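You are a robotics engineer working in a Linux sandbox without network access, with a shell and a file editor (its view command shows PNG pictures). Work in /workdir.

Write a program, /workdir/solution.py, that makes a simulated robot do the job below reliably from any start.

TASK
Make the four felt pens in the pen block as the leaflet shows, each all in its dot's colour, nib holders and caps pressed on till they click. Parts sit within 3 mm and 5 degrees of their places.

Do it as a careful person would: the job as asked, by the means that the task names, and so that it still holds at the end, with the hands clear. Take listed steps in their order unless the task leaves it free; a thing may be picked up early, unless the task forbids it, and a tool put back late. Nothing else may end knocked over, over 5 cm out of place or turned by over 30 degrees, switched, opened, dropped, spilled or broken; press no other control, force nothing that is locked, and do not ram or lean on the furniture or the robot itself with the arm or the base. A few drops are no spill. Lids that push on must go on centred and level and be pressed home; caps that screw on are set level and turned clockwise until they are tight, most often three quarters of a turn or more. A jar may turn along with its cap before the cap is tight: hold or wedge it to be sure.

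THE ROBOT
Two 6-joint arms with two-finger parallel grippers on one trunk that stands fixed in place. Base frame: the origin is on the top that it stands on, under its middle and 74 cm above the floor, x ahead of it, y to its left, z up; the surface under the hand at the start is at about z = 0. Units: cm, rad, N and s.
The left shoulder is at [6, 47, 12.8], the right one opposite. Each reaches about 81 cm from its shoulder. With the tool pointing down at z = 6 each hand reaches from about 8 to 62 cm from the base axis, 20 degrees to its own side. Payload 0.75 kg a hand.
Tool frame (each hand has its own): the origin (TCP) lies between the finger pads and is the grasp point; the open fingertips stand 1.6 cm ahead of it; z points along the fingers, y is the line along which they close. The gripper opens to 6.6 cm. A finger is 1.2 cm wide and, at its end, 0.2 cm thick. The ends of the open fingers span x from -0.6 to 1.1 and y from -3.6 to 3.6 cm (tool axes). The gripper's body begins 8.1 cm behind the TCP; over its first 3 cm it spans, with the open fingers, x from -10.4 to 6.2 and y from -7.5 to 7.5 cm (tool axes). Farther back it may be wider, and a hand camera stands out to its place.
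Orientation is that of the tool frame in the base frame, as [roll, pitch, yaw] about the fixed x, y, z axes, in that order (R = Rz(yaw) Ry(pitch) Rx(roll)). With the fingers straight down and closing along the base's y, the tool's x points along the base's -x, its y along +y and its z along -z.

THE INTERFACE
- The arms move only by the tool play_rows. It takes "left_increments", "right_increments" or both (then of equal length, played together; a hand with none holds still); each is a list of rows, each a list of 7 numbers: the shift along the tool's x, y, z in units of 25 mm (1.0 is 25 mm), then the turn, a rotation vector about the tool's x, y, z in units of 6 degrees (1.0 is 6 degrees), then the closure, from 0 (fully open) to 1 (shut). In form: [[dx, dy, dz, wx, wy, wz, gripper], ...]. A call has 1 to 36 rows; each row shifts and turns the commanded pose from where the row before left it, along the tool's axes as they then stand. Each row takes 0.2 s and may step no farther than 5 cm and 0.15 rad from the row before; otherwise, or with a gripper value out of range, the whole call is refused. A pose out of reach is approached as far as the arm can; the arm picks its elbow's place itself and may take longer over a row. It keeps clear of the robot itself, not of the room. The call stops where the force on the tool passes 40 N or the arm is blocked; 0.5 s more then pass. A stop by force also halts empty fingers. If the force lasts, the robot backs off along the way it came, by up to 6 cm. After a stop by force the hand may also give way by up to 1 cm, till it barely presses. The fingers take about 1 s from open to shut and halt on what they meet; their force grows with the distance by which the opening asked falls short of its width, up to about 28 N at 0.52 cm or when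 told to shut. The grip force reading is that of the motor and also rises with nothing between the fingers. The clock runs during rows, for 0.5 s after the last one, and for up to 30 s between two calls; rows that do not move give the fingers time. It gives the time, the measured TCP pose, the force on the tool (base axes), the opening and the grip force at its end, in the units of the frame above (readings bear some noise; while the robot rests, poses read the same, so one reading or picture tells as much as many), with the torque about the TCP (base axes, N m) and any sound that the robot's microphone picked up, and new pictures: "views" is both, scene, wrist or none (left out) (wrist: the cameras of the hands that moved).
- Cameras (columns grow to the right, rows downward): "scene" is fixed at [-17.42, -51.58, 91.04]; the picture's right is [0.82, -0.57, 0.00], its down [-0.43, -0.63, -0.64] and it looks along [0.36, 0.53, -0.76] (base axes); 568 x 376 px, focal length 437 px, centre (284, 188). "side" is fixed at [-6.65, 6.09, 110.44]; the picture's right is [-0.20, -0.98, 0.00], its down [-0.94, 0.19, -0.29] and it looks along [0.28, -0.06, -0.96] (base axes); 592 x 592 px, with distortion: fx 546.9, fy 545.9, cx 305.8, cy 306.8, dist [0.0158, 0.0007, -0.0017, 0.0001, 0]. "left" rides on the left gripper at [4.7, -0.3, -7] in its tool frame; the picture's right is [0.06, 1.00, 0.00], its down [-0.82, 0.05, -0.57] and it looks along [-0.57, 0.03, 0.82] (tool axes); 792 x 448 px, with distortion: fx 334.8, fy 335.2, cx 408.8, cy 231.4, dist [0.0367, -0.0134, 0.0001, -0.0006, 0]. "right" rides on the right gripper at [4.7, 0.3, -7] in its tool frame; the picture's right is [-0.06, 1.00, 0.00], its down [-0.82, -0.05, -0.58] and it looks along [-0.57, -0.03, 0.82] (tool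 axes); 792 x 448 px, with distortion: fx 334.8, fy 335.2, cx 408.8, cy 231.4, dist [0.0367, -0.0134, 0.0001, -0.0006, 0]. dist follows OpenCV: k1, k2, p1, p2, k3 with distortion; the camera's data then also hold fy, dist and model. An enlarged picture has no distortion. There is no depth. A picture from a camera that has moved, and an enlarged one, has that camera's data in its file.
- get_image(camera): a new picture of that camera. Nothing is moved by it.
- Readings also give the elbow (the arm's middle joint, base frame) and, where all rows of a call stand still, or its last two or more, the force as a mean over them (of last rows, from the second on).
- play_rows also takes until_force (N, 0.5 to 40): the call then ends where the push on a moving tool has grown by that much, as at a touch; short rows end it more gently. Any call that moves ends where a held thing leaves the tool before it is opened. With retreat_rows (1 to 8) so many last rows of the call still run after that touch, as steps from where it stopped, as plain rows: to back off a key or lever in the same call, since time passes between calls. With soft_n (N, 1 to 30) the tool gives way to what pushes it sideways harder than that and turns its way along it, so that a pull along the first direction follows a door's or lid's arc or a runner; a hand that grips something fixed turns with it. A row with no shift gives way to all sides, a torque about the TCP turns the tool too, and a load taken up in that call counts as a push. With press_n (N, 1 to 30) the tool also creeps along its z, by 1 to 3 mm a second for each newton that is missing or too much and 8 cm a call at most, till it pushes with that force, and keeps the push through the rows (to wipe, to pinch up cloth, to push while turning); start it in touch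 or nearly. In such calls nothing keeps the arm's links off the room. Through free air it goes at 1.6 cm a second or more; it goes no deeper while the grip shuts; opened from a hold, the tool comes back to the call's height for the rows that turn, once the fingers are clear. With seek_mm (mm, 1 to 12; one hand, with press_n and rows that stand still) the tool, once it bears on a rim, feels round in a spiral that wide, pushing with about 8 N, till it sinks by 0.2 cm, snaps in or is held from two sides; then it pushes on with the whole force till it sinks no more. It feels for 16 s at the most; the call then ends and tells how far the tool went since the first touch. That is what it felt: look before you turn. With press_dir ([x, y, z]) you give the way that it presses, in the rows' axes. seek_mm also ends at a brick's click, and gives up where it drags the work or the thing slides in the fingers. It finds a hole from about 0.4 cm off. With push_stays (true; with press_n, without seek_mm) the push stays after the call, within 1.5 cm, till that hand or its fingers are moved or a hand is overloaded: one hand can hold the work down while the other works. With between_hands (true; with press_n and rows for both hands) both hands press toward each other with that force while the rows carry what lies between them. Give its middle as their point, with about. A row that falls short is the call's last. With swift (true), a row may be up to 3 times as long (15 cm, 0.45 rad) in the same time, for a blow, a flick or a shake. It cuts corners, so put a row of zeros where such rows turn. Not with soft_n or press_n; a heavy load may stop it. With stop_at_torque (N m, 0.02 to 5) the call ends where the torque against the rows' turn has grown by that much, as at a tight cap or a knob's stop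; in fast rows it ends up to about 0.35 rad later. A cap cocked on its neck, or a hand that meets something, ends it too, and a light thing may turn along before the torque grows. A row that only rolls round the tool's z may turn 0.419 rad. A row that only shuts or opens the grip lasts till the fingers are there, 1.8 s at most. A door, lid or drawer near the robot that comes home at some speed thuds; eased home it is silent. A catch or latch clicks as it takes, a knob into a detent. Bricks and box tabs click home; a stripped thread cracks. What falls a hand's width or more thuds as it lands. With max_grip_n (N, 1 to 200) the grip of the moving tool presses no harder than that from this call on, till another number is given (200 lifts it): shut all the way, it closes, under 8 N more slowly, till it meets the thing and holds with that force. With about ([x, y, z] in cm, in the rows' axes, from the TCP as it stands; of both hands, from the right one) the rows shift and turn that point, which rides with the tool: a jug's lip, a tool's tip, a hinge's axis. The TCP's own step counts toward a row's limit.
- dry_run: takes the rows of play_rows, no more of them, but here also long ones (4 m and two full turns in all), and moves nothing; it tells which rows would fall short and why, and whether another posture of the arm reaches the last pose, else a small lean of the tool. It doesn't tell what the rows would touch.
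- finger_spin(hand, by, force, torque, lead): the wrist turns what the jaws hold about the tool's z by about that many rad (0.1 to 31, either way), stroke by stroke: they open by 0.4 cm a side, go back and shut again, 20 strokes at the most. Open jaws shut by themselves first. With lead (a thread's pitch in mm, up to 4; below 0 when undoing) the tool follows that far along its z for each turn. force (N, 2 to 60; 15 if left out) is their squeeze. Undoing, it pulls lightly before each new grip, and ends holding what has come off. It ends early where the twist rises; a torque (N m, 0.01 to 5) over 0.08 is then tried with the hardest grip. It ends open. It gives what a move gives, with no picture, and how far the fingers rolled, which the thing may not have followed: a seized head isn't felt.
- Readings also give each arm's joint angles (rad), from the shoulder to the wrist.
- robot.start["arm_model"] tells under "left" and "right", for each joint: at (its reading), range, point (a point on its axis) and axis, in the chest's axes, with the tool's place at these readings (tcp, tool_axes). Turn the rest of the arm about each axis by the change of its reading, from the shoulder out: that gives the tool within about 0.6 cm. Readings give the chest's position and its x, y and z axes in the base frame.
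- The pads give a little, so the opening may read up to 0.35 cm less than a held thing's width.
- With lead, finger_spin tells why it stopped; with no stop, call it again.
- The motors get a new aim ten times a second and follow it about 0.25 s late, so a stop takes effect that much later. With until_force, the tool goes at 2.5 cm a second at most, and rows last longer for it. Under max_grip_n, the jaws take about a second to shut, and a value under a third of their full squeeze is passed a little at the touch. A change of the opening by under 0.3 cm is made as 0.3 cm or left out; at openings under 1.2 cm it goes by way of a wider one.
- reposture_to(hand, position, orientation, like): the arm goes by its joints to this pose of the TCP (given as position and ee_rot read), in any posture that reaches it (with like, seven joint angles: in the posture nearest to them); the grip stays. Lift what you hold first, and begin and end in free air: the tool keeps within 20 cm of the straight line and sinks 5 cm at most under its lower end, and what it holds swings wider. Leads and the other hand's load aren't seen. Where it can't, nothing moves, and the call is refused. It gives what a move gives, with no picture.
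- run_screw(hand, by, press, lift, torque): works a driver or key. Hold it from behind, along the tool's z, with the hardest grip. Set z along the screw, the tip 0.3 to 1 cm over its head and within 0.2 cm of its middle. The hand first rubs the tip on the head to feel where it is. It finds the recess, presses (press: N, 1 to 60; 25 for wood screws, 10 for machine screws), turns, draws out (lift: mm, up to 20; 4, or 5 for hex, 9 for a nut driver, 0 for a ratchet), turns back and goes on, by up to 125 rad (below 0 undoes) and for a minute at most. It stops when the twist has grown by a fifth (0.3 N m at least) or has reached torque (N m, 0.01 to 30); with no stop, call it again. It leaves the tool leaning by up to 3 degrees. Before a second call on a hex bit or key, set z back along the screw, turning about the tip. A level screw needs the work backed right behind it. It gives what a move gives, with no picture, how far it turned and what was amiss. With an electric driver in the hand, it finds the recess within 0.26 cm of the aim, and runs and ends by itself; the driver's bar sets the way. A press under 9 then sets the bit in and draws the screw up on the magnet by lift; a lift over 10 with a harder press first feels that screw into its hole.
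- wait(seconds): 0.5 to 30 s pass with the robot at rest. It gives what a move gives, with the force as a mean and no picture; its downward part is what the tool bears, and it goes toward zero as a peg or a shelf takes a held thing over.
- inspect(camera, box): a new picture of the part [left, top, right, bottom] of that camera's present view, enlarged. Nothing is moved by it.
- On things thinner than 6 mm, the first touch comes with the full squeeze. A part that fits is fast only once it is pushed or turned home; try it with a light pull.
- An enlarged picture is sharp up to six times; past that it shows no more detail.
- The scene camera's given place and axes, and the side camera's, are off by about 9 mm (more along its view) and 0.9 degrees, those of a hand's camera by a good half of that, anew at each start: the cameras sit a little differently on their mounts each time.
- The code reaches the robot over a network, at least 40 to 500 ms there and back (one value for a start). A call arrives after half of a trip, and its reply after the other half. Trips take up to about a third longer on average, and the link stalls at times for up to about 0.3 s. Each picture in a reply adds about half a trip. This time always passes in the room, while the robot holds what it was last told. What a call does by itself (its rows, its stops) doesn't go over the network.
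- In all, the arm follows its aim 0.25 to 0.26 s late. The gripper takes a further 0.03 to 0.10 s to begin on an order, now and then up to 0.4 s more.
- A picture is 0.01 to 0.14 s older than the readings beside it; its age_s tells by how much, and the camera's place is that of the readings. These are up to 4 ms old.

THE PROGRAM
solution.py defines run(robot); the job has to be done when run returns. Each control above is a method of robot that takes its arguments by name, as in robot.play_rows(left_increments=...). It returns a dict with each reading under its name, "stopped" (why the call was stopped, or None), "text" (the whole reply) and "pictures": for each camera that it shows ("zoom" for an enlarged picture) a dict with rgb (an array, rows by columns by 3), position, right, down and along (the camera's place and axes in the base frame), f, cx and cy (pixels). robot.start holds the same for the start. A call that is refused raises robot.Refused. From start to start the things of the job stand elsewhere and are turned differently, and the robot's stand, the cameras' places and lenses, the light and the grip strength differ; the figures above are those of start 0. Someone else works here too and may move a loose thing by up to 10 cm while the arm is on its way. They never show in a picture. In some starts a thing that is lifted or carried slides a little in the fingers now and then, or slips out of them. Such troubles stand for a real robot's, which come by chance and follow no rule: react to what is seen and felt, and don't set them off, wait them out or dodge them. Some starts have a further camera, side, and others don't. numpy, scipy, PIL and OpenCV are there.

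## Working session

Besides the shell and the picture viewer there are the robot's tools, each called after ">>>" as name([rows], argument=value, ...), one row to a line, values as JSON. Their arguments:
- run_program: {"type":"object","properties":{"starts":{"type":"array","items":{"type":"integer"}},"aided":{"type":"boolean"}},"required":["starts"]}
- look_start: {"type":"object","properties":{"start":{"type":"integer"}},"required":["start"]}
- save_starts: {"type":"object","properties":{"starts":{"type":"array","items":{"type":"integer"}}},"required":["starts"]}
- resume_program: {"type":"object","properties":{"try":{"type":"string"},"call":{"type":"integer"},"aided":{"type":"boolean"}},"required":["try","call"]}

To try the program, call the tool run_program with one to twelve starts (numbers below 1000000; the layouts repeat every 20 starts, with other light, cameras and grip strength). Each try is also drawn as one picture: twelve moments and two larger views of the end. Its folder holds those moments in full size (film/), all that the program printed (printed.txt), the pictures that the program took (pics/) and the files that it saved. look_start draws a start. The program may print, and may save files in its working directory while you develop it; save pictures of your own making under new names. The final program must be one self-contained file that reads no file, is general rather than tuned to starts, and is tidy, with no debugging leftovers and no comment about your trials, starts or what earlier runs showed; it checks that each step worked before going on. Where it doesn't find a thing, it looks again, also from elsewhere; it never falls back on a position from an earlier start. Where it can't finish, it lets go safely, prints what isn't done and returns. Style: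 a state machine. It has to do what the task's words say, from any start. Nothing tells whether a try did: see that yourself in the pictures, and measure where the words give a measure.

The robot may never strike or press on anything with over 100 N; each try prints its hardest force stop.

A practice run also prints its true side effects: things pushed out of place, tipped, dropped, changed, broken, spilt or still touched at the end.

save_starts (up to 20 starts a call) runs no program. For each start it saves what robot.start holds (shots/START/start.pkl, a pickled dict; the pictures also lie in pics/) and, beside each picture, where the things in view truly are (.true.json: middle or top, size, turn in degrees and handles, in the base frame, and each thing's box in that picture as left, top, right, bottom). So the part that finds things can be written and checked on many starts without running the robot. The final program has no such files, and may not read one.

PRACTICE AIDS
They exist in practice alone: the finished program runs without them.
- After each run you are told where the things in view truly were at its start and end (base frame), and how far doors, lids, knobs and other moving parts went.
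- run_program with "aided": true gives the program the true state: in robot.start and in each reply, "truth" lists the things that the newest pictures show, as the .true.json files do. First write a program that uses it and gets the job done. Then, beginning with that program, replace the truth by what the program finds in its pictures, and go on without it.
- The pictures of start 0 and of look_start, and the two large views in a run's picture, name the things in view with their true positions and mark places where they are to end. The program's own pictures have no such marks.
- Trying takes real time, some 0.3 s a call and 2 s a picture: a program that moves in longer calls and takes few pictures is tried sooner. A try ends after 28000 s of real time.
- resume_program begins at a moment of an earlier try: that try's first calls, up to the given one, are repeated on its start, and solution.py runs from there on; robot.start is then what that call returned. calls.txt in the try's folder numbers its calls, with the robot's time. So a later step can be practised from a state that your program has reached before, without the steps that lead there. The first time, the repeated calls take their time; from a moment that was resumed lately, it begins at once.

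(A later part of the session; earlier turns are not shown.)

```bash
cd /workdir; cat src/c_view.py src/d_parts.py
```

```text
# ---------------------------------------------------------------- pictures

def camera_pose(picture):
    axes = np.array([picture["right"], picture["down"], picture["along"]]).T
    return frame(from_rotvec(to_rotvec(axes)), picture["position"])


def chroma(rgb):
    """Log ratios red / green and green / blue, which shading leaves nearly unchanged."""
    logs = np.log(rgb + 8.0)
    return logs[..., 0] - logs[..., 1], logs[..., 1] - logs[..., 2]


def tint(rgb, colour):
    """How strongly pixels show a pen colour; above 1 they count as that colour."""
    a, b = chroma(rgb)
    if colour == "red":
        return (a - 0.5 * np.maximum(b, 0)) / 0.35
    if colour == "yellow":
        return (b - 1.2 * np.abs(a - 0.05)) / 0.5
    if colour == "green":
        return np.minimum(-a, 2 * b) / 0.33
    return (-b - 0.3 * np.maximum(a, 0)) / 0.4


def woody(rgb):
    a, b = chroma(rgb)
    return (a > -0.03) & (a < 0.5) & (b > 0.06) & (b < 0.75) & (rgb[..., 0] > 60)


def sample(image, pixels):
    """Interpolated values of an image; zero outside it."""
    flat = pixels.reshape(-1, 2).astype(np.float32)
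    padded = np.pad(flat, ((0, 256 - len(flat) % 256), (0, 0))).reshape(-1, 256, 2)
    values = cv2.remap(image, padded, None, cv2.INTER_LINEAR)
    return values.reshape(padded.size // 2, -1)[:len(flat)].reshape(pixels.shape[:-1]
                                                                    + image.shape[2:])


def blobs(mask, least):
    """Middle, pixel count and box of each connected patch of a mask."""
    _, _, stats, middles = cv2.connectedComponentsWithStats(mask.astype(np.uint8))
    return [(middle, row[4], row[:4]) for middle, row in zip(middles[1:], stats[1:])
            if row[4] >= least]


def finger_slice(z, opening):
    """Corners of the cross-section of the finger on the +y side."""
    back = TIP - z
    low, high = -0.55 - 0.365 * min(back, 6.9), 0.55 + 0.23 * min(back, 5.3) + 0.9 * (back > 6)
    inner, outer = opening / 2 + 0.085 * back, opening / 2 + min(0.15 + 0.44 * back, 2.7)
    return np.array([[x, y, z] for x in (low, high) for y in (inner, outer)])


class View:
    """An undistorted picture from a hand camera, with the arm's state when it was taken."""

    def __init__(self, arm, picture):
        self.arm, self.q, self.opening = arm, arm.q, arm.opening
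        self.rgb = cv2.GaussianBlur(picture["rgb"].astype(np.float32), (0, 0), 0.7)
        self.f = picture["f"]
        self.centre = np.array([picture["cx"], picture["cy"]]) - 0.5
        self.masks = {}
        self.update()
        self.clear = np.zeros(self.rgb.shape[:2], np.uint8)
        self.clear[2:-2, 2:-2] = 1
        finger = np.vstack([finger_slice(z, self.opening) for z in (TIP, -3.7, -5.3)])
        for side in (1, -1):
            corners = self.project(apply(self.tool, finger * [1, side, 1]))
            cv2.fillConvexPoly(self.clear, cv2.convexHull(np.int32(corners)), 0)

    def update(self):
        """Place the picture by the arm's present calibration."""
        self.tool = self.arm.pose(self.q)
        self.pose = self.tool @ self.arm.mount
        self.eye = self.pose[:3, 3]

    def project(self, points, pose=None):
        pose = self.pose if pose is None else pose
        local = (points - pose[:3, 3]) @ pose[:3, :3]
        return self.centre + self.f * local[..., :2] / np.maximum(local[..., 2:], 0.3)

    def ray(self, pixels):
        slopes = (np.asarray(pixels) - self.centre) / self.f
        return slopes @ self.pose[:3, :2].T + self.pose[:3, 2]

    def ground(self, pixels, height):
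        """Where the rays through pixels meet a level plane."""
        rays = self.ray(pixels)
        return self.eye + rays * (height - self.eye[2]) / np.minimum(rays[..., 2:], -1e-3)

    def scale(self, point):
        """Pixels per cm near a point."""
        return self.f / max((point - self.eye) @ self.pose[:3, 2], 1.0)

    def shows(self, points):
        return sample(self.clear, self.project(points)) > 0

    def covers(self, points):
        """Whether points are in the picture, be it in front of the fingers or behind them."""
        pixels = self.project(points)
        return ((pixels > 4) & (pixels < np.array(self.clear.shape[::-1]) - 4)).all(-1)

    def mask(self, colour):
        if colour not in self.masks:
            level = np.clip(tint(self.rgb, colour) * 1.5 - 1, 0, 1) * (self.rgb.max(2) > 22)
            self.masks[colour] = level.astype(np.float32)
        return self.masks[colour]

    def gradients(self, blur):
        """Products of the picture's gradients (xx, 2xy, yy), after a blur in pixels."""
        image = cv2.GaussianBlur(np.sqrt(self.rgb + 4), (0, 0), max(blur, 0.3))
        x, y = cv2.Sobel(image, -1, 1, 0) / 8, cv2.Sobel(image, -1, 0, 1) / 8
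        return np.dstack([(x * x).sum(2), 2 * (x * y).sum(2), (y * y).sum(2)]) * (blur**2 + 1.2)

    def edges(self, pixels, normals, reach, colour=None, sheen=0.0):
        """Offset along each normal to the likeliest edge, and how trustworthy it is.

        With a colour, only edges that have it on the inner side alone are taken; it may begin
        only some pixels (sheen) inside, as glossy parts mirror their surroundings at the rim.
        """
        step = max(0.5, reach / 16)
        along = np.arange(-int(reach / step) - 8, int(reach / step) + 9) * step
        spots = pixels[:, None] + along[:, None] * normals[:, None]
        profile = sample(self.rgb, spots)
        slope = length(profile[:, 10:-6] - profile[:, 6:-10])
        merit = slope / (slope + 40)
        if colour:
            shade = sample(self.mask(colour), spots)
            deep = sample(self.mask(colour), spots[:, 8:-8] - sheen * normals[:, None])
            merit *= np.max([shade[:, 2:-14], shade[:, 5:-11], deep], 0) * (1 - shade[:, 14:-2])
        clear = sample(self.clear, spots)
        merit *= (clear[:, :-16] > 0) & (clear[:, 16:] > 0)
        along = along[8:-8]
        rows = np.arange(len(pixels))[:, None]
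        best = np.argmax(merit * np.exp(-0.5 * (along / reach) ** 2), 1)[:, None]
        near = np.clip(best + np.arange(-3, 4), 0, len(along) - 1)
        peak = slope[rows, near]
        peak = np.maximum(peak - 0.7 * peak.max(1, keepdims=True), 0) + 1e-9
        return (peak * along[near]).sum(1) / peak.sum(1), merit[rows, best][:, 0]


class Chart:
    """A map of the table from several views: 1 where a test holds, -1 where not, 0 unseen."""

    CELL = 0.25
    X, Y = np.arange(-5, 90, CELL), np.arange(-105, 75, CELL)

    def __init__(self, views, height, test, any_view):
        points = np.stack(np.meshgrid(self.X, self.Y, height), -1)[:, :, 0]
        votes, count = np.zeros((2,) + points.shape[:2], np.float32)
        for view in views:
            shown = view.shows(points) & (length(points - view.eye) < 75)
            vote = shown * sample(np.float32(test(view)), view.project(points))
            votes = np.maximum(votes, vote) if any_view else votes + vote
            count += shown
        share = votes if any_view else votes / np.maximum(count, 1)
        self.values = cv2.GaussianBlur((2 * share - 1) * (count > 0), (0, 0), 1.0)

    def at(self, points):
        return sample(self.values, (points[..., :2] - [self.X[0], self.Y[0]]) / self.CELL)

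    def place(self, inside, outside, guess, spans, step):
        """Level pose near (x, y, yaw) that puts some marks where the test holds, others not."""
        for steps in (np.array([step, step, step / 16]), np.array([step, step, step / 16]) / 4):
            x, y, yaw = grid(*[middle + np.arange(-span, span + 1e-6, pace)
                               for middle, span, pace in zip(guess, spans, steps)])
            poses = frame(turn(2, yaw), np.c_[x, y, 0 * x])
            scores = self.at(apply(poses, inside)).mean(1) - self.at(apply(poses, outside)).mean(1)
            best = np.argmax(scores)
            guess, spans = (x[best], y[best], yaw[best]), steps
        return np.array(guess), scores[best] / 2


# ---------------------------------------------------------------- calibration

# Joint offsets, flex of shoulder and elbow, shift and turn of the camera on its mount.
CALIBRATION_DOUBT = np.r_[[0.04] * 6, [1e-3] * 2, [0.5] * 3, [0.012] * 3]
ROW = HOLE_PITCH * np.array([1.5, 0.5, -0.5, -1.5])
BLOCK_MARKS = np.array([[x, y, 0] for x in (-DOT_OFFSET, 0) for y in ROW])


def block_pose(values):
    return frame(turn(2, values[3]), values[:3])


def find_block(view, guess, spans):
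    """The block's place as one view shows it: wood, with four holes and four dots in it."""
    def bright_wood(view):
        wood = woody(view.rgb)
        return wood & (view.rgb[..., 0] > 0.6 * np.percentile(view.rgb[..., 0] * wood, 97))

    x, y = grid([-DOT_OFFSET, 0, 1.5], [-9.2, -HOLE_PITCH, 0, HOLE_PITCH, 9.2])
    others = np.vstack([BLOCK_MARKS, [[-1, -12, 0], [-1, 12, 0]]])
    chart = Chart([view], BLOCK_TOP, bright_wood, True)
    (x, y, yaw), score = chart.place(np.c_[x, y, 0 * x], others, guess, spans, 0.5)
    return np.array([x, y, BLOCK_TOP, yaw]) if score > 0.6 else None


def read_dots(views, block):
    """The colours of the dots, from left to right."""
    dots = apply(block_pose(block), BLOCK_MARKS[:4])
    match = {colour: sum(view.shows(dots) * tint(sample(view.rgb, view.project(dots)), colour)
                         for view in views) for colour in COLOURS}
    return max(itertools.permutations(COLOURS),
               key=lambda order: sum(match[colour][i] for i, colour in enumerate(order)))


def trace_marks(view, block):
    """Exact pixels of the block's dots and holes, from their outlines: indices and pixels."""
    found = {}
    for index, middle in enumerate(apply(block, BLOCK_MARKS)):
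        ring = view.project(middle + (DOT_RADIUS if index < 4 else HOLE_RADIUS) * circle(48))
        normals = unit(np.roll(ring, 1, 0) - np.roll(ring, -1, 0)) @ [[0, 1], [-1, 0]]
        design = np.c_[normals, np.ones(len(ring))]
        shift = np.zeros(3)
        for reach in (0.7, 0.45, 0.25, 0.12):
            pixels = ring + (design @ shift)[:, None] * normals
            offsets, merit = view.edges(pixels, normals, reach * view.scale(middle))
            weight = (merit > 0.25) * 1.0
            shift += robust_solve(design, offsets, weight, np.diag([0.1, 0.1, 1]),
                                  2 * reach)[0]
        if np.mean(weight * (np.abs(offsets) < 0.8)) > 0.75:
            found[index] = view.project(middle) + shift[:2]
    return list(found), np.array(list(found.values()))


def robust_solve(design, misfit, weight, prior, spread, pull=0.0):
    """Linear fit that discounts outliers, under a prior; also gives its information matrix."""
    step = np.zeros(design.shape[1])
    for loose in (4, 2, 1, 1):
        trust = weight / (1 + ((misfit - design @ step) / (loose * spread)) ** 2)
        information = design.T @ (design * trust[:, None]) + prior
        step = np.linalg.solve(information, design.T @ (trust * misfit) + pull)
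    return step, information


def fingertip_corners(opening):
    return np.array([[0.55, side * (opening / 2 + 0.05), TIP] for side in (-1, 1)])


def find_fingertips(views):
    """Slopes of the rays to the near corners of both fingertips, which all views share."""
    view = views[0]
    grey = np.median([view.rgb.mean(2) for view in views], 0)
    dark = grey < (np.median(grey[view.clear == 0]) + np.median(grey[view.clear > 0])) / 2
    dark = cv2.morphologyEx(np.uint8(dark), cv2.MORPH_OPEN, np.ones((3, 3)))
    pixels = np.argwhere(dark)[:, ::-1]
    corners = []
    for side, corner in zip((-1, 1), fingertip_corners(view.opening)):
        near = pixels[length(pixels - view.project(apply(view.tool, corner))) < 55]
        corners.append(near[np.argmax(near @ [-0.7 * side, -1])] + [-0.5 * side, -0.5])
    return (np.array(corners) - view.centre) / view.f


def adjust(sightings, block):
    """Fit the arms' calibration and the block's place to sightings: (view, indices, pixels)."""
    arms = list({view.arm.name: view.arm for view, _, _ in sightings}.values())

    def seen(view, indices, q, values):
        marks = apply(block_pose(values), BLOCK_MARKS[indices])
        return view.project(marks, view.arm.pose(q) @ view.arm.mount).ravel()

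    whiteners = []
    for view, indices, _ in sightings:
        wobble = np.array([seen(view, indices, view.q + 6e-4 * nudge, block)
                           - seen(view, indices, view.q, block) for nudge in np.eye(6)])
        covariance = wobble.T @ wobble + 0.2**2 * np.eye(2 * len(indices))
        whiteners.append(np.linalg.inv(np.linalg.cholesky(covariance)))

    def misfit(values):
        terms = [[(values[2] - BLOCK_TOP) / 0.5]]
        for arm, own in zip(arms, np.split(values[4:], len(arms))):
            arm.calibrate(own)
            corners = apply(inverse(arm.mount), fingertip_corners(FULL_OPENING))
            terms += [own / CALIBRATION_DOUBT,
                      (corners[:, :2] / corners[:, 2:] - arm.fingertips).ravel() / 5e-3]
        for (view, indices, pixels), whitener in zip(sightings, whiteners):
            terms.append(whitener @ (seen(view, indices, view.q, values) - np.ravel(pixels)))
        return np.concatenate(terms)

    start = np.concatenate([block] + [arm.calibration for arm in arms])
    scale = np.concatenate([[1, 1, 1, 0.05]] + [CALIBRATION_DOUBT] * len(arms))
    values = least_squares(misfit, start, x_scale=scale).x
    values = least_squares(misfit, values, x_scale=scale, loss="soft_l1", f_scale=2,
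                           max_nfev=10).x
    misfit(values)
    return values[:4]




def calibrate_on_block(views, block):
    """Trace the block in as many views as possible and adjust. Gives its place and the count."""
    sightings = []
    for view in views:
        view.update()
        place = find_block(view, block[[0, 1, 3]], (5, 5, 0.2))
        if place is not None:
            sightings.append((view, *trace_marks(view, block_pose(place))))
    sightings = [sighting for sighting in sightings if len(sighting[1]) > 4]
    return adjust(sightings, block) if sightings else block, len(sightings)


# ---------------------------------------------------------------- parts

# Each part as stacked frusta from its lower end: bottom, top, both radii, coloured or white.
SHAPES = {
    "barrel": np.array([[0, 8.1, 1, 1, 1], [8.1, 8.9, 0.826, 0.826, 1]]),
    "core": np.array([[0, 9.72, 0.6, 0.6, 1], [9.72, 9.8, 0.6, 0.52, 1]]),
    "holder": np.array([[0, 1.58, 1, 1, 1], [1.58, 2.47, 0.822, 0.822, 1],
                        [2.47, 3.58, 0.822, 0.423, 1], [3.58, 3.95, 0.292, 0.292, 1],
                        [3.95, 4.48, 0.292, 0.08, 1]]),
    "cap": np.array([[0, 3.78, 1.05, 1.05, 1], [3.78, 4.02, 0.95, 0.95, 0]])}
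BORE = (8.9, 0.70)


class Part:
    """A pen part; its pose has the origin at the lower end and z along the axis."""

    def __init__(self, kind, colour, pose):
        self.kind, self.colour, self.pose = kind, colour, pose
        self.shape = SHAPES[kind]
< truncated lines 324-334 >
..."""
        coloured = self.shape[self.shape[:, 4] > 0, 1].max()
        return self.copy(self.pose @ frame(turn(0, np.pi), coloured * UP))

    def at(self, height):
        return self.pose[:3, 3] + height * self.axis

    @property
    def axis(self):
        return self.pose[:3, 2]

    @property
    def middle(self):
        return self.at(self.height / 2)

    @property
    def ends(self):
        return np.array([self.at(0), self.at(self.height)])

    @property
    def standing(self):
        return abs(self.axis[2]) > 0.85

    def distance(self, points):
        return Rod(self.at(0), self.axis, self.height, self.radius).distance(points)

    def spheres(self):
        """The part as spheres in its own frame."""
        heights = np.linspace(0.4, self.height - 0.4, int(self.height / 0.7))
        return np.array([[0, 0, height, self.radius] for height in heights])

    def hits(self, eye, points):
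        """Where rays from the eye meet the part (1 is at the points), and if it is coloured there."""
        start = apply(inverse(self.pose), eye)
        rays = ((points - eye) @ self.pose[:3, :3])[:, None]
        bottom, top, below, above, coloured = self.shape.T
        taper = (above - below) / (top - bottom)
        rise = np.where(np.abs(rays[..., 2]) < 1e-9, 1e-9, rays[..., 2])
        entry, leave = (bottom - start[2]) / rise, (top - start[2]) / rise
        radius, growth = below + taper * (start[2] - bottom), taper * rise
        a = (rays[..., :2] ** 2).sum(-1) - growth**2
        b = rays[..., :2] @ start[:2] - radius * growth
        nearest = np.clip(-b / a, np.minimum(entry, leave), np.maximum(entry, leave))
        t = np.array([entry, leave, nearest])
        inside = (a * t**2 + 2 * b * t + start[:2] @ start[:2] < radius**2) & (t > 0)
        depth = np.where(inside, t, np.inf).min(0)
        return depth.min(1), np.isfinite(depth.min(1)) & (coloured[depth.argmin(1)] > 0)

    def lines(self, eye, spacing):
        """Points on all rings and side lines, and directions across them as seen from the eye."""
        x, y, z = apply(inverse(self.pose), eye)
        points, tangents = [], []
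        rings = {*map(tuple, self.shape[:, [0, 2]]), *map(tuple, self.shape[:, [1, 3]])}
        for height, radius in sorted(rings) + [BORE] * (self.kind == "barrel"):
            ring = circle(int(6.3 * radius / spacing) + 3)
            points.append(radius * ring + height * UP)
            tangents.append(np.cross(UP, ring))
        for bottom, top, below, above, _ in self.shape:
            cosine = (below + (above - below) * (z - bottom) / (top - bottom)) / np.hypot(x, y)
            for side in (1, -1) if abs(cosine) < 1 else ():
                ray = turn(2, np.arctan2(y, x) + side * np.arccos(cosine))[:, 0]
                a, b = below * ray + bottom * UP, above * ray + top * UP
                line = np.linspace(a, b, int((top - bottom) / spacing) + 2)[1:-1]
                points.append(line)
                tangents.append(np.tile(b - a, (len(line), 1)))
        points = apply(self.pose, np.vstack(points))
        return points, unit(np.cross(np.vstack(tangents) @ self.pose[:3, :3].T, points - eye))

    def visible_lines(self, eye, others, spacing=0.15):
        """The lines that neither the part itself nor others hide."""
        points, normals = self.lines(eye, spacing)
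        own = np.maximum(*(self.hits(eye, points + side * 0.008 * normals)[0] for side in (1, -1)))
        keep = own > 1 - 0.05 / length(points - eye)
        for other in others:
            keep &= other.hits(eye, points)[0] > 1 - 0.15 / length(points - eye)
        return points[keep], normals[keep]

    def outline(self, eye, others=(), spacing=0.15):
        """Points on the coloured region's visible border, bar thin rims, and outward directions."""
        points, normals = self.lines(eye, spacing)
        before, behind = (self.hits(eye, points + side * 0.008 * normals)[1] for side in (1, -1))
        normals[before] *= -1
        keep = (before != behind) & self.hits(eye, points - 0.2 * normals)[1]
        points, normals = points[keep], normals[keep]
        for other in others:
            depth, coloured = other.hits(eye, points + 0.05 * normals)
            keep = (depth > 1) & ~(coloured & (other.colour == self.colour))
            points, normals = points[keep], normals[keep]
        return points, normals


def neighbours(part, others):
    return [other for other in others
            if other.key != part.key and length(other.middle - part.middle) < 20]


def trace(part, view, reach, others, floor):
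    """Outline points of a part, their outward directions, the edge's offset in cm and its merit."""
    points, normals = part.outline(view.eye, others)
    keep = view.shows(points) & (points[:, 2] > floor)
    points, normals = points[keep], normals[keep]
    if len(points) < 8:
        return None
    pixels = view.project(points)
    outward = (view.project(points + 0.01 * normals) - pixels) / 0.01
    scale = view.scale(part.middle)
    offsets, merit = view.edges(pixels, unit(outward), max(reach * scale, 1.5), part.colour,
                                0.28 * scale)
    return points, normals, offsets / length(outward), merit


def agreement(part, views, others, floor):
    """Share of a part's outline that the views bear out; each view may be off by a small shift."""
    borne, total = 0.0, 1e-9
    for view in views:
        traced = trace(part, view, 0.5, others, floor)
        if traced:
            _, normals, offsets, merit = traced
            scale = view.scale(part.middle)
            slack, sharp = 0.06 + 0.5 / scale, merit > 0.1
            shift, _ = robust_solve(normals, offsets, sharp / len(sharp), 0.04 * np.eye(3), slack)
            borne += scale**2 * np.sum(sharp & (np.abs(offsets - normals @ shift) < slack))
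            total += scale**2 * len(sharp)
    return borne / total


def refine(part, views, doubt, others=(), reach=0.5, floor=-1.0, pivot=None):
    """Fit a part's pose to its outlines, and give their agreement.

    doubt holds the expected errors of its present pose: three shifts of the pivot (a height
    on the part) and two turns, in the part's own axes.
    """
    others = neighbours(part, others)
    pivot = part.height / 2 if pivot is None else pivot
    turned = np.kron(np.eye(2), part.pose[:3, :3])
    prior = turned @ np.diag(1 / np.r_[doubt, 1e-3] ** 2) @ turned.T
    moved = np.zeros(6)
    for reach in np.geomspace(reach, 0.15, 4):
        design, misfit, weight = [], [], []
        for view in views:
            traced = trace(part, view, reach, others, floor)
            if traced:
                points, normals, offsets, merit = traced
                design.append(np.c_[normals, np.cross(points - part.at(pivot), normals)])
                misfit.append(offsets)
                noise = 0.01 + 0.4 / view.scale(part.middle)
                weight.append(np.clip(merit * 4 - 0.3, 0, 1) * 0.06 / noise**2)
        if not design:
            return 0.0
        step, _ = robust_solve(np.vstack(design), np.hstack(misfit), np.hstack(weight), prior,
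                               reach / 3, -prior @ moved)
        moved += step
        rotation = from_rotvec(step[3:]) @ part.pose[:3, :3]
        part.pose = frame(rotation, part.at(pivot) + step[:3] - pivot * rotation[:, 2])
    return agreement(part, views, others, floor)


def line_strength(view, gradients, points, normals, moves):
    """How clearly a view has edges along some lines, summed, for each of many small moves."""
    x, y = unit(view.project(points + 0.01 * normals) - view.project(points)).T
    products = sample(gradients, view.project(apply(moves, points)))
    across, along = (np.sqrt(np.maximum((products * np.stack(weights, 1)).sum(-1), 0))
                     for weights in ((x * x, x * y, y * y), (y * y, -x * y, x * x)))
    edge = np.maximum(across - along, 0)
    return (edge / (edge + 0.3)).sum(-1)


def sharpen(part, views, doubt, pivot, others=(), floor=-1.0, held=False):
    """Fit a part to close views by all its lines, creases too, in an annealed random search.

    doubt is as for refine. A held part is given in the tool frame. Returns the mean strength
    of the lines.
    """
    random = np.random.default_rng(0)
    others, doubt = neighbours(part, others), np.array(doubt)
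    anchor, back = part.pose @ frame(origin=pivot * UP), frame(origin=-pivot * UP)

    def moves(values):
        return frame(turn(0, values[..., 3]) @ turn(1, values[..., 4]), values[..., :3])

    best = np.zeros((1, 5))
    for spread in (0.3, 0.15, 0.08, 0.04, 0.02, 0.01):
        sights, designs = [], []
        for view in views:
            start = (view.tool if held else frame()) @ anchor @ moves(best[0])
            points, normals = part.copy(start @ back).visible_lines(view.eye, others)
            keep = (points[:, 2] > floor) & (view.covers(points) if held else view.shows(points))
            if keep.sum() > 8:
                sights.append((view, start, points[keep], normals[keep]))
                local, across = apply(inverse(start), points[keep]), normals[keep] @ start[:3, :3]
                designs.append(np.c_[across, np.cross(local, across)[:, :2]])
        if not sights:
            return 0.0
        design = np.vstack(designs)
        information = design.T @ design / len(design) / spread**2 + np.diag(1 / (1.5 * doubt) ** 2)
        noise = random.multivariate_normal(np.zeros(5), np.linalg.inv(information), 700)
        tries = np.vstack([best, best[random.integers(len(best), size=700)] + noise])
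        strength = sum(line_strength(
            view, view.gradients(0.22 * spread * view.scale(start[:3, 3])), points, normals,
            start @ inverse(moves(best[0])) @ moves(tries) @ inverse(start))
            for view, start, points, normals in sights) / len(design)
        order = np.argsort(0.004 * ((tries / doubt) ** 2).sum(1) - strength)
        best = tries[order[:12]]
    part.pose = anchor @ moves(best.mean(0)) @ back
    return strength[order[0]]


def stances(kind, colour, floor, headings=24):
    """Ways in which a part may rest on a floor, with its middle over the origin."""
    part = Part(kind, colour, None)
    yield part.copy(frame(origin=UP * (BOARD_TOP if part.long else floor)))
    dip = 0.19 if kind == "holder" else 0.0
    for heading in np.arange(headings) * 2 * np.pi / headings:
        rotation = turn(2, heading) @ turn(1, np.pi / 2 + dip)
        foot = -rotation[:, 2] * [1, 1, 0] * part.height / 2
        yield part.copy(frame(rotation, foot + (floor + part.radius + 1.5 * dip) * UP))


def contrast(view, part, shifts):
    """How well a part's outline divides its colour from the rest, for shifts in pixels."""
    points, normals = part.outline(view.eye, spacing=0.35)
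    keep = points[:, 2] > sunk(part)
    inner, outer = (view.project(points[keep] + side * 0.16 * normals[keep]) + shifts[:, None]
                    for side in (-1, 1))
    mask, clear = view.mask(part.colour), sample(view.clear, outer)
    gain = ((sample(mask, inner) - sample(mask, outer)) * clear).sum(1)
    return gain / np.maximum(clear.sum(1), 0.75 * keep.sum())


def candidates(view, colour, kinds, known, floors):
    """The likeliest poses, standing and lying, for each new patch of a colour in a view.

    floors(view, pixel) gives the heights of the surfaces that a part seen there may rest on.
    """
    mask = np.uint8(view.mask(colour) * view.clear > 0.3)
    for part in known:
        if part.colour == colour and view.shows(part.ends).any():
            rims = np.vstack([end + (part.radius + 0.3) * circle(8) @ part.pose[:3, :3].T
                              for end in part.ends])
            cv2.fillConvexPoly(mask, cv2.convexHull(np.int32(view.project(rims))), 0)
    for middle, area, box in blobs(mask, 40):
        spot = view.ground(middle, 2.0)
        scale = view.scale(spot)
        if area < 1.5 * scale**2 or length(spot - view.eye) > 65:
            continue
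        shifts = np.stack(grid(*[np.arange(-half, half, 0.22 * scale) for half in box[2:] / 2]), 1)
        shifts = np.vstack([[0, 0], shifts[sample(mask, middle + shifts) > 0]])
        best = {}
        for part in itertools.chain(*[stances(kind, colour, floor)
                                      for kind in kinds for floor in floors(view, middle)]):
            height = part.middle[2]
            part.pose = shifted(part.pose, view.ground(middle, height) - part.middle)
            scores = contrast(view, part, shifts)
            if scores.max() > best.get((part.kind, part.standing), (0.25,))[0]:
                spot = view.ground(middle + shifts[scores.argmax()], height)
                part.pose = shifted(part.pose, spot - part.middle)
                best[part.kind, part.standing] = scores.max(), part
        yield from (part for _, part in best.values())


def wrong_way_round(cap, views):
    """Whether a cap's white end is at the other end than its pose has it."""
    def whiteness(part):
        values = []
        for view in views:
            toward = view.eye - part.middle
            spot = part.at(3.95) + 0.7 * unit(toward - (toward @ part.axis) * part.axis)
            if view.shows(spot):
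                pixel = view.project(spot)
                values.append(sample(view.rgb, pixel).min()
                              * (1 - sample(view.mask(cap.colour), pixel)))
        return np.mean(values or [0])

    if cap.standing:
        upright = cap if cap.axis[2] > 0 else cap.flipped()
        return (whiteness(upright) > 25) != (upright is cap)
    return whiteness(cap.flipped()) > whiteness(cap) + 10


def sunk(part):
    """Height below which a part is hidden, if it stands in the rack or the block."""
    return BLOCK_TOP + 0.2 if part.standing and part.long else 0.0


def runs_on(part, views, others):
    """Whether a part's colour goes on past one of its ends, as it does on something longer."""
    beyond = np.array([part.at(-1.5), part.at(part.height + 1.5)])
    votes = np.zeros(2)
    for view in views:
        free = view.shows(beyond)
        for solid in [part] + neighbours(part, others):
            free &= np.isinf(solid.hits(view.eye, beyond)[0])
        votes += free * (sample(view.mask(part.colour), view.project(beyond)) - 0.5)
    return votes.max() > 0


def confirm(part, views, others):
    """Fit a candidate to all views that show its place; gives it and how well it agrees."""
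    views = [view for view in views
             if view.shows(part.middle) and length(part.middle - view.eye) < 60]
    doubt = (0.5, 0.5, 0.5, 0.02, 0.02) if part.standing else (0.6, 0.5, 0.5, 0.25, 0.1)
    score = refine(part, views, doubt, others, 0.6, sunk(part))
    if part.kind == "cap" and wrong_way_round(part, views):
        part = part.flipped()
        score = refine(part, views, doubt, others)
    return part, score * (len(views) > 1 and (part.long or not runs_on(part, views, others)))
```

```bash
cd /workdir; sed -n 10,40p src/d_parts.py; cat src/e_world.py src/e2_room.py src/f_plan.py
```

```text
                        [2.47, 3.58, 0.822, 0.423, 1], [3.58, 3.95, 0.292, 0.292, 1],
                        [3.95, 4.48, 0.292, 0.08, 1]]),
    "cap": np.array([[0, 3.78, 1.05, 1.05, 1], [3.78, 4.02, 0.95, 0.95, 0]])}
BORE = (8.9, 0.70)


class Part:
    """A pen part; its pose has the origin at the lower end and z along the axis."""

    def __init__(self, kind, colour, pose):
        self.kind, self.colour, self.pose = kind, colour, pose
        self.shape = SHAPES[kind]
        self.height, self.radius = self.shape[-1, 1], self.shape[0, 2]
        self.key, self.long = (kind, colour), kind in LONG

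    def __str__(self):
        return f"{self.colour} {self.kind}"

    def copy(self, pose=None):
        return Part(self.kind, self.colour, self.pose if pose is None else pose)

    def flipped(self):
        """The part end for end, with its coloured length in the same place."""
        coloured = self.shape[self.shape[:, 4] > 0, 1].max()
        return self.copy(self.pose @ frame(turn(0, np.pi), coloured * UP))

    def at(self, height):
        return self.pose[:3, 3] + height * self.axis

    @property
    def axis(self):
# ---------------------------------------------------------------- clearance and paths

def filled(low, high, radius=0.9):
    """Spheres (x, y, z, radius) that fill a box."""
    inset = 0.6 * radius
    axes = [np.linspace(a + inset, b - inset, int((b - a - 2 * inset) / (1.6 * radius)) + 2)
            for a, b in zip(low, high)]
    return np.pad(np.stack(grid(*axes), 1), ((0, 0), (0, 1)), constant_values=radius)


HAND_BODY = np.vstack([
    filled([-2.2, -7.6, -10.1], [1.9, 7.6, -7.4]),
    filled([-3.9, -2.6, -13.5], [3.0, 2.6, -8.9], 1.6),
    filled([-11.5, -2.4, -14.0], [-6.2, 2.4, -10.1], 1.2),
    [[-5.2, 0, -12.4, 2.0], [5.1, 0, -8.25, 1.35], [3.0, 0, -8.6, 0.9]],
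    [[0, 0, z, 3.6] for z in (-15.0, -17.5, -20.0)]])


def hand_spheres(opening, load=None):
    """The hand, and what it holds, as spheres in the tool frame."""
    spheres = [HAND_BODY] if load is None else [HAND_BODY, load]
    for z in (TIP, 1.1, 0.5, -0.3, -1.2, -2.3, -3.7, -5.3, -6.5):
        corners = finger_slice(z, opening)
        points = np.vstack([corners, (corners[:2] + corners[2:]) / 2])
        spheres += [np.c_[points * [1, side, 1], np.full(6, 0.04 * (TIP - z))] for side in (1, -1)]
    return np.vstack(spheres)


class Box:
    def __init__(self, pose, low, high):
        self.floor, self.table = high[2] <= BOARD_TOP, high[2] <= 0
        self.pose = pose @ frame(origin=np.add(low, high) / 2)
        self.half = np.subtract(high, low) / 2

    def distance(self, points):
        beyond = np.abs((points - self.pose[:3, 3]) @ self.pose[:3, :3]) - self.half
        return length(np.maximum(beyond, 0)) + np.minimum(beyond.max(-1), 0)


class Rod:
    def __init__(self, foot, axis, height, radius):
        self.foot, self.axis, self.height, self.radius = np.array(foot), axis, height, radius

    def distance(self, points):
        away = points - self.foot
        along = away @ self.axis
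        across = np.sqrt(np.maximum((away * away).sum(-1) - along**2, 0)) - self.radius
        along = np.abs(along - self.height / 2) - self.height / 2
        return (np.hypot(np.maximum(along, 0), np.maximum(across, 0))
                + np.minimum(np.maximum(along, across), 0))


def clearance(obstacles, poses, spheres, enough=6.0):
    """Smallest gap between the spheres and the obstacles, for each pose, up to a cap."""
    points = apply(poses, spheres[:, :3])
    gap = np.full(len(poses), enough)
    reach = (length(spheres[:, :3] - [0, 0, -8]) + spheres[:, 3]).max()
    middles = apply(poses, [0, 0, -8.0])
    for obstacle in obstacles:
        near = obstacle.distance(middles) - reach < gap
        if near.any():
            gap[near] = np.minimum(gap[near],
                                   (obstacle.distance(points[near]) - spheres[:, 3]).min(1))
    return gap


def find_path(arm, goal, obstacles, spheres):
    """Corners of a clear path in joint space, as short and plain as possible."""
    ends = np.array([arm.q, goal])
    gaps = clearance(obstacles, arm.pose(ends), spheres)
    least_room = min(arm.room(ends).min(), 0) - 0.01

    def clear(corners, slope, slack):
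        """The gap asked for grows with the distance from the ends, at the given slope."""
        path = polyline(corners, 0.025)
        needed = np.minimum((gaps + slope * np.abs(path[:, None] - ends).max(-1)).min(1), 3.0)
        return (arm.room(path).min() > least_room
                and (clearance(obstacles, arm.pose(path), spheres, 3.0) > needed - slack).all())

    def exits(q):
        """Ways into the open: upward, back along the fingers, and on to the folded arm."""
        pose = arm.pose(q)
        ways = [[q]] + [[q, arm.solve(shifted(pose, rise * UP))] for rise in (4, 8, 14)]
        back = shifted(pose, -4 * pose[:3, 2])
        ways += [[q, arm.solve(back), arm.solve(shifted(back, rise * UP))] for rise in (2, 8)]
        return ways + [way + [np.r_[way[-1][0], FOLDED, way[-1][3:]]] for way in ways]

    for demands in ((4.0, 0.15), (1.5, 0.4), (0.5, 0.8)):
        first, last = ([way for way in exits(q) if clear(way, *demands)] for q in ends)
        pairs = sorted(itertools.product(first, last), key=lambda pair: length(
            np.diff(pair[0] + pair[1][::-1], axis=0) * [3, 3, 3, 1, 1, 0.5]).sum())
        for out, home in pairs:
            if clear([out[-1], home[-1]], *demands):
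                return out[1:] + home[::-1]
    return None


def viewpoints(arm, target, distance, obstacles, spheres, rolls=(0, np.pi), gap=3.0):
    """Reachable joint readings that show a point from a distance, and their lines of sight."""
    rotations = hand_rotation(*grid(np.arange(24) * np.pi / 12, np.radians([0, 15, 30, 45, 60]),
                                    rolls))
    sight = apply(arm.mount, distance * unit(np.array([0, -0.17, 1])))
    poses = frame(rotations, target - rotations @ sight)
    q = arm.solve(poses)
    good = arm.room(q) > 0.03
    q, poses = q[good], poses[good]
    good = clearance(obstacles, poses, spheres, gap) >= gap
    return q[good], unit(target - apply(poses[good], arm.mount[:3, 3]))




# ---------------------------------------------------------------- the room

def level_pose(place):
    return frame(turn(2, place[2]), [place[0], place[1], 0])


def border(half_x, half_y):
    """Points round a level rectangle."""
    x, y = grid(np.linspace(-half_x, half_x, 8), np.linspace(-half_y, half_y, 12))
    return np.c_[x, y, 0 * x][(np.abs(x) == half_x) | (np.abs(y) == half_y)]


def table_chart(views):
    """Where the bare, greenish table top shows; each camera has its own colour cast."""
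    def greenness(view):
        return cv2.GaussianBlur(-chroma(view.rgb)[0], (0, 0), 1.0)

    usual = {}
    for view in views:
        values = greenness(view)[view.clear > 0]
        usual.setdefault(view.arm, []).append(np.percentile(values[values < 0.3], 72))
    return Chart(views, 0.0, lambda view: np.abs(greenness(view) - 0.04
                                                 - np.median(usual[view.arm])) < 0.09, True)


class Room:
    """What stands on and round the table besides the parts."""

    LATTICE = np.stack(grid([-3.5, 3.5], [-7.5, -2.5, 2.5, 7.5], [0.0]), 1)

    def __init__(self, arms):
        self.fixed = [Box(frame(), [-50, -150, -9], [150, 150, 0]),
                      Rod([0, 0, 0], UP, 90, 4.0), Rod([0, 0, 0], UP, 12, 6.0)]
        for arm in arms:
            foot = arm.base[:3, 3] * [1, 1, 0]
            self.fixed += [Rod(foot, UP, 2.5, 10.8), Rod(foot, UP, 18, 7.5)]
        self.block = self.mat = self.rack = self.leaflet = self.walls = self.chart = None

    def map(self, views):
        """Find rack, mat, leaflet and walls by the patches of table that they cover."""
        chart = self.chart = table_chart(views)
        x, y = self.block[:2]

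        def board(side, before):
            place, score = chart.place(border(7.4, 11.4), border(5.8, 9.8), (x, y + side, 0),
                                       (17, 17, 0.75), 1)
            return place if score > 0.55 else before

        self.rack, self.mat = board(31, self.rack), board(-33, self.mat)
        if self.mat is not None:
            steep = [view for view in views if length(view.eye[:2] - self.mat[:2]) < view.eye[2]]
            pegs = Chart(steep, PEG_TOP, lambda view: woody(view.rgb), False)
            around = (self.LATTICE[:, None] + 1.1 * circle(6)).reshape(-1, 3)
            place, score = pegs.place(self.LATTICE, around, self.mat, (0.8, 0.8, 0.1), 0.2)
            self.mat = place if score > 0.15 else self.mat
        inner, outer = border(4, 20.2) + [4.8, 0, 0], border(5, 21.8) + [4.2, 0, 0]
        place, score = chart.place(outer[outer[:, 0] < 8], inner, (x + 19, y - 2, 0),
                                   (12, 16, 0.45), 1)
        self.leaflet = place if score > 0.55 else self.leaflet
        bare = chart.values > 0.5
        far, side = bare.sum(0) * chart.CELL > 12, bare.sum(1) * chart.CELL > 12
        self.walls = chart.X[far].max(), chart.Y[side].min()

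    def leaflet_solid(self):
        face = level_pose(self.leaflet) @ frame(turn(1, LEAFLET_LEAN))
        return Box(face, [-0.3, -21.3, -5], [17, 21.3, 31])

    def obstacles(self):
        """Solids for all of this; generous ones for what has not been found yet."""
        solids = list(self.fixed)
        y = -5.0 if self.block is None else self.block[1]
        if self.block is not None:
            block = level_pose(self.block[[0, 1, 3]])
            solids += [Box(block, [-3.9, -10.3, 0], [2.5, 10.3, BLOCK_TOP]),
                       Box(block, [-4.6, -10.8, 0], [4.0, 10.8, 0.9])]
        if self.rack is None:
            solids.append(Box(frame(), [14, y + 14, 0], [44, y + 55, 11]))
        else:
            solids.append(Box(level_pose(self.rack), [-6.6, -10.6, 0], [6.6, 10.6, RACK_TOP]))
        if self.mat is None:
            solids.append(Box(frame(), [8, y - 60, 0], [44, y + 20, 5]))
        else:
            mat = level_pose(self.mat)
            solids.append(Box(mat, [-7, -10.7, 0], [7, 10.7, BOARD_TOP]))
            solids += [Rod(foot, UP, PEG_TOP, 0.6) for foot in apply(mat, self.LATTICE)]
        if self.leaflet is None:
            solids.append(Box(frame(turn(1, LEAFLET_LEAN), [41, 0, 0]), [0, -60, -9], [20, 50, 32]))
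        else:
            solids.append(self.leaflet_solid())
        far, side = self.walls or (66, y - 66)
        return solids + [Box(frame(), [far - 1, -150, 0], [150, 150, 150]),
                         Box(frame(), [-50, -150, 0], [150, side + 1, 150])]

    def floors(self, view, pixel):
        """Heights on which a part seen at a pixel may rest; none on a dot or the leaflet."""
        dots = apply(block_pose(self.block), BLOCK_MARKS[:4])
        sight = np.linspace(view.eye, view.ground(pixel, 2.0), 30)
        if (length(dots - view.ground(pixel, BLOCK_TOP)).min() < 0.7 or self.leaflet is not None
                and self.leaflet_solid().distance(sight).min() < 0):
            return []
        for place, top, half in ((self.block[[0, 1, 3]], BLOCK_TOP, (3.9, 10.3)),
                                 (self.rack, RACK_TOP, (6.6, 10.6)), (self.mat, BOARD_TOP, (7, 11))):
            if place is not None:
                spot = apply(inverse(level_pose(place)), view.ground(pixel, top + 1))
                if (np.abs(spot[:2]) < half).all():
                    return [top] if top == BOARD_TOP else [top, 0.0]
        return [0.0]


# ---------------------------------------------------------------- grasps

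GRIP_HEIGHTS = {"barrel": (7.0, 6.0, 5.0), "core": (8.9, 8.0), "holder": (1.15, 0.85, 1.5),
                "cap": (2.3, 1.6, 3.0, 1.0)}
SPARE_OPENING = 1.0


class Hold:
    """A way of holding a part: the tool's pose in the part's frame, and how bad a choice it is.

    The fingers close along the part's y, at a height on it, and lean away from its axis.
    """

    def __init__(self, arm, height, lean, roll, depth, cost):
        rotation = hand_rotation(0.0, np.radians(lean), roll)
        self.pose = frame(rotation, height * UP - depth * rotation[:, 2])
        self.arm, self.height, self.lean, self.roll, self.cost = arm, height, lean, roll, cost
        self.style = arm.name, lean, roll


def holds(arm, part, leans):
    depths = (GRIP_DEPTH,) if part.standing else (1.4, 1.55) if part.kind == "core" else (1.05, 1.3)
    for (rank, height), lean, roll, depth in itertools.product(
            enumerate(GRIP_HEIGHTS[part.kind]), leans, (0, np.pi), depths):
        if lean % 180 or not roll:
            yield Hold(arm, height, lean, roll, depth, 0.3 * rank + 2 * (depth - depths[0]))


def fitting_holds(arm, part):
    """Holds for putting a part in its pen: the camera should see its lower end, from high up."""
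    for hold in holds(arm, part, (0, 15, 25, 35, 45, 55, 65, 78)):
        row = arm.pixels(hold.pose, np.zeros(3))[0][1]
        steepness = unit(apply(hold.pose, arm.mount[:3, 3]))[2]
        hold.cost += (hold.lean / 50) ** 2 + 2.5 * (1 - steepness)
        if part.long:
            hold.cost += 3.0 * (steepness > 0.972) + 1.0 * (row > 215)
        if 20 < row < 400:
            yield hold


def tool_poses(part, choices, obstacles, rise):
    """The best tool pose for each of one arm's holds on a part, and its cost (infinite if none).

    The hand has to be able to back off along its fingers, and to rise by so much.
    """
    arm = choices[0].arm
    headings = np.radians(np.arange(0, 360, 10) if part.standing else [0, -8, 8])
    below = part.pose[2, :2]
    headings += 0 if part.standing else np.arctan2(-below[1], -below[0])
    poses = part.pose @ frame(turn(2, headings)) @ np.array([hold.pose for hold in choices])[:, None]
    way = np.array([shifted(poses, -back * poses[..., :3, 2]) for back in (0, 1.5, 3, 5.5)]
                   + [shifted(poses, share * rise * UP) for share in (0.4, 1)])
    q = arm.solve(way)
    room = arm.room(q).min(0)
    cost = np.where((room > 0.03) & (np.ptp(q, axis=0).max(-1) < 0.8) & (poses[..., 2, 2] < 0),
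                    0.15 / (np.abs(room) + 0.1) + 0.5 * np.abs(np.sin(q[0, ..., 3])), np.inf)
    cost += 3 * np.abs(headings - headings[0]) * (not part.standing)
    good = np.isfinite(cost)
    if good.any():
        spheres = hand_spheres(2 * part.radius + SPARE_OPENING)
        floors = [solid for solid in obstacles if getattr(solid, "floor", False)]
        others = [solid for solid in obstacles if solid not in floors]
        height = clearance(floors, poses[good], spheres, 0.4)
        cost[good] += np.where(height > 0, 6 * (0.4 - height), np.inf)
        good = np.isfinite(cost)
        gap = np.min([clearance(others, pose[good], spheres, 2.0) for pose in way], 0)
        cost[good] += np.where(gap > -0.3, 0.25 / (np.maximum(gap, 0) + 0.1)
                               - 12 * np.minimum(gap, 0), np.inf)
    return poses[np.arange(len(choices)), cost.argmin(1)], cost.min(1)
```

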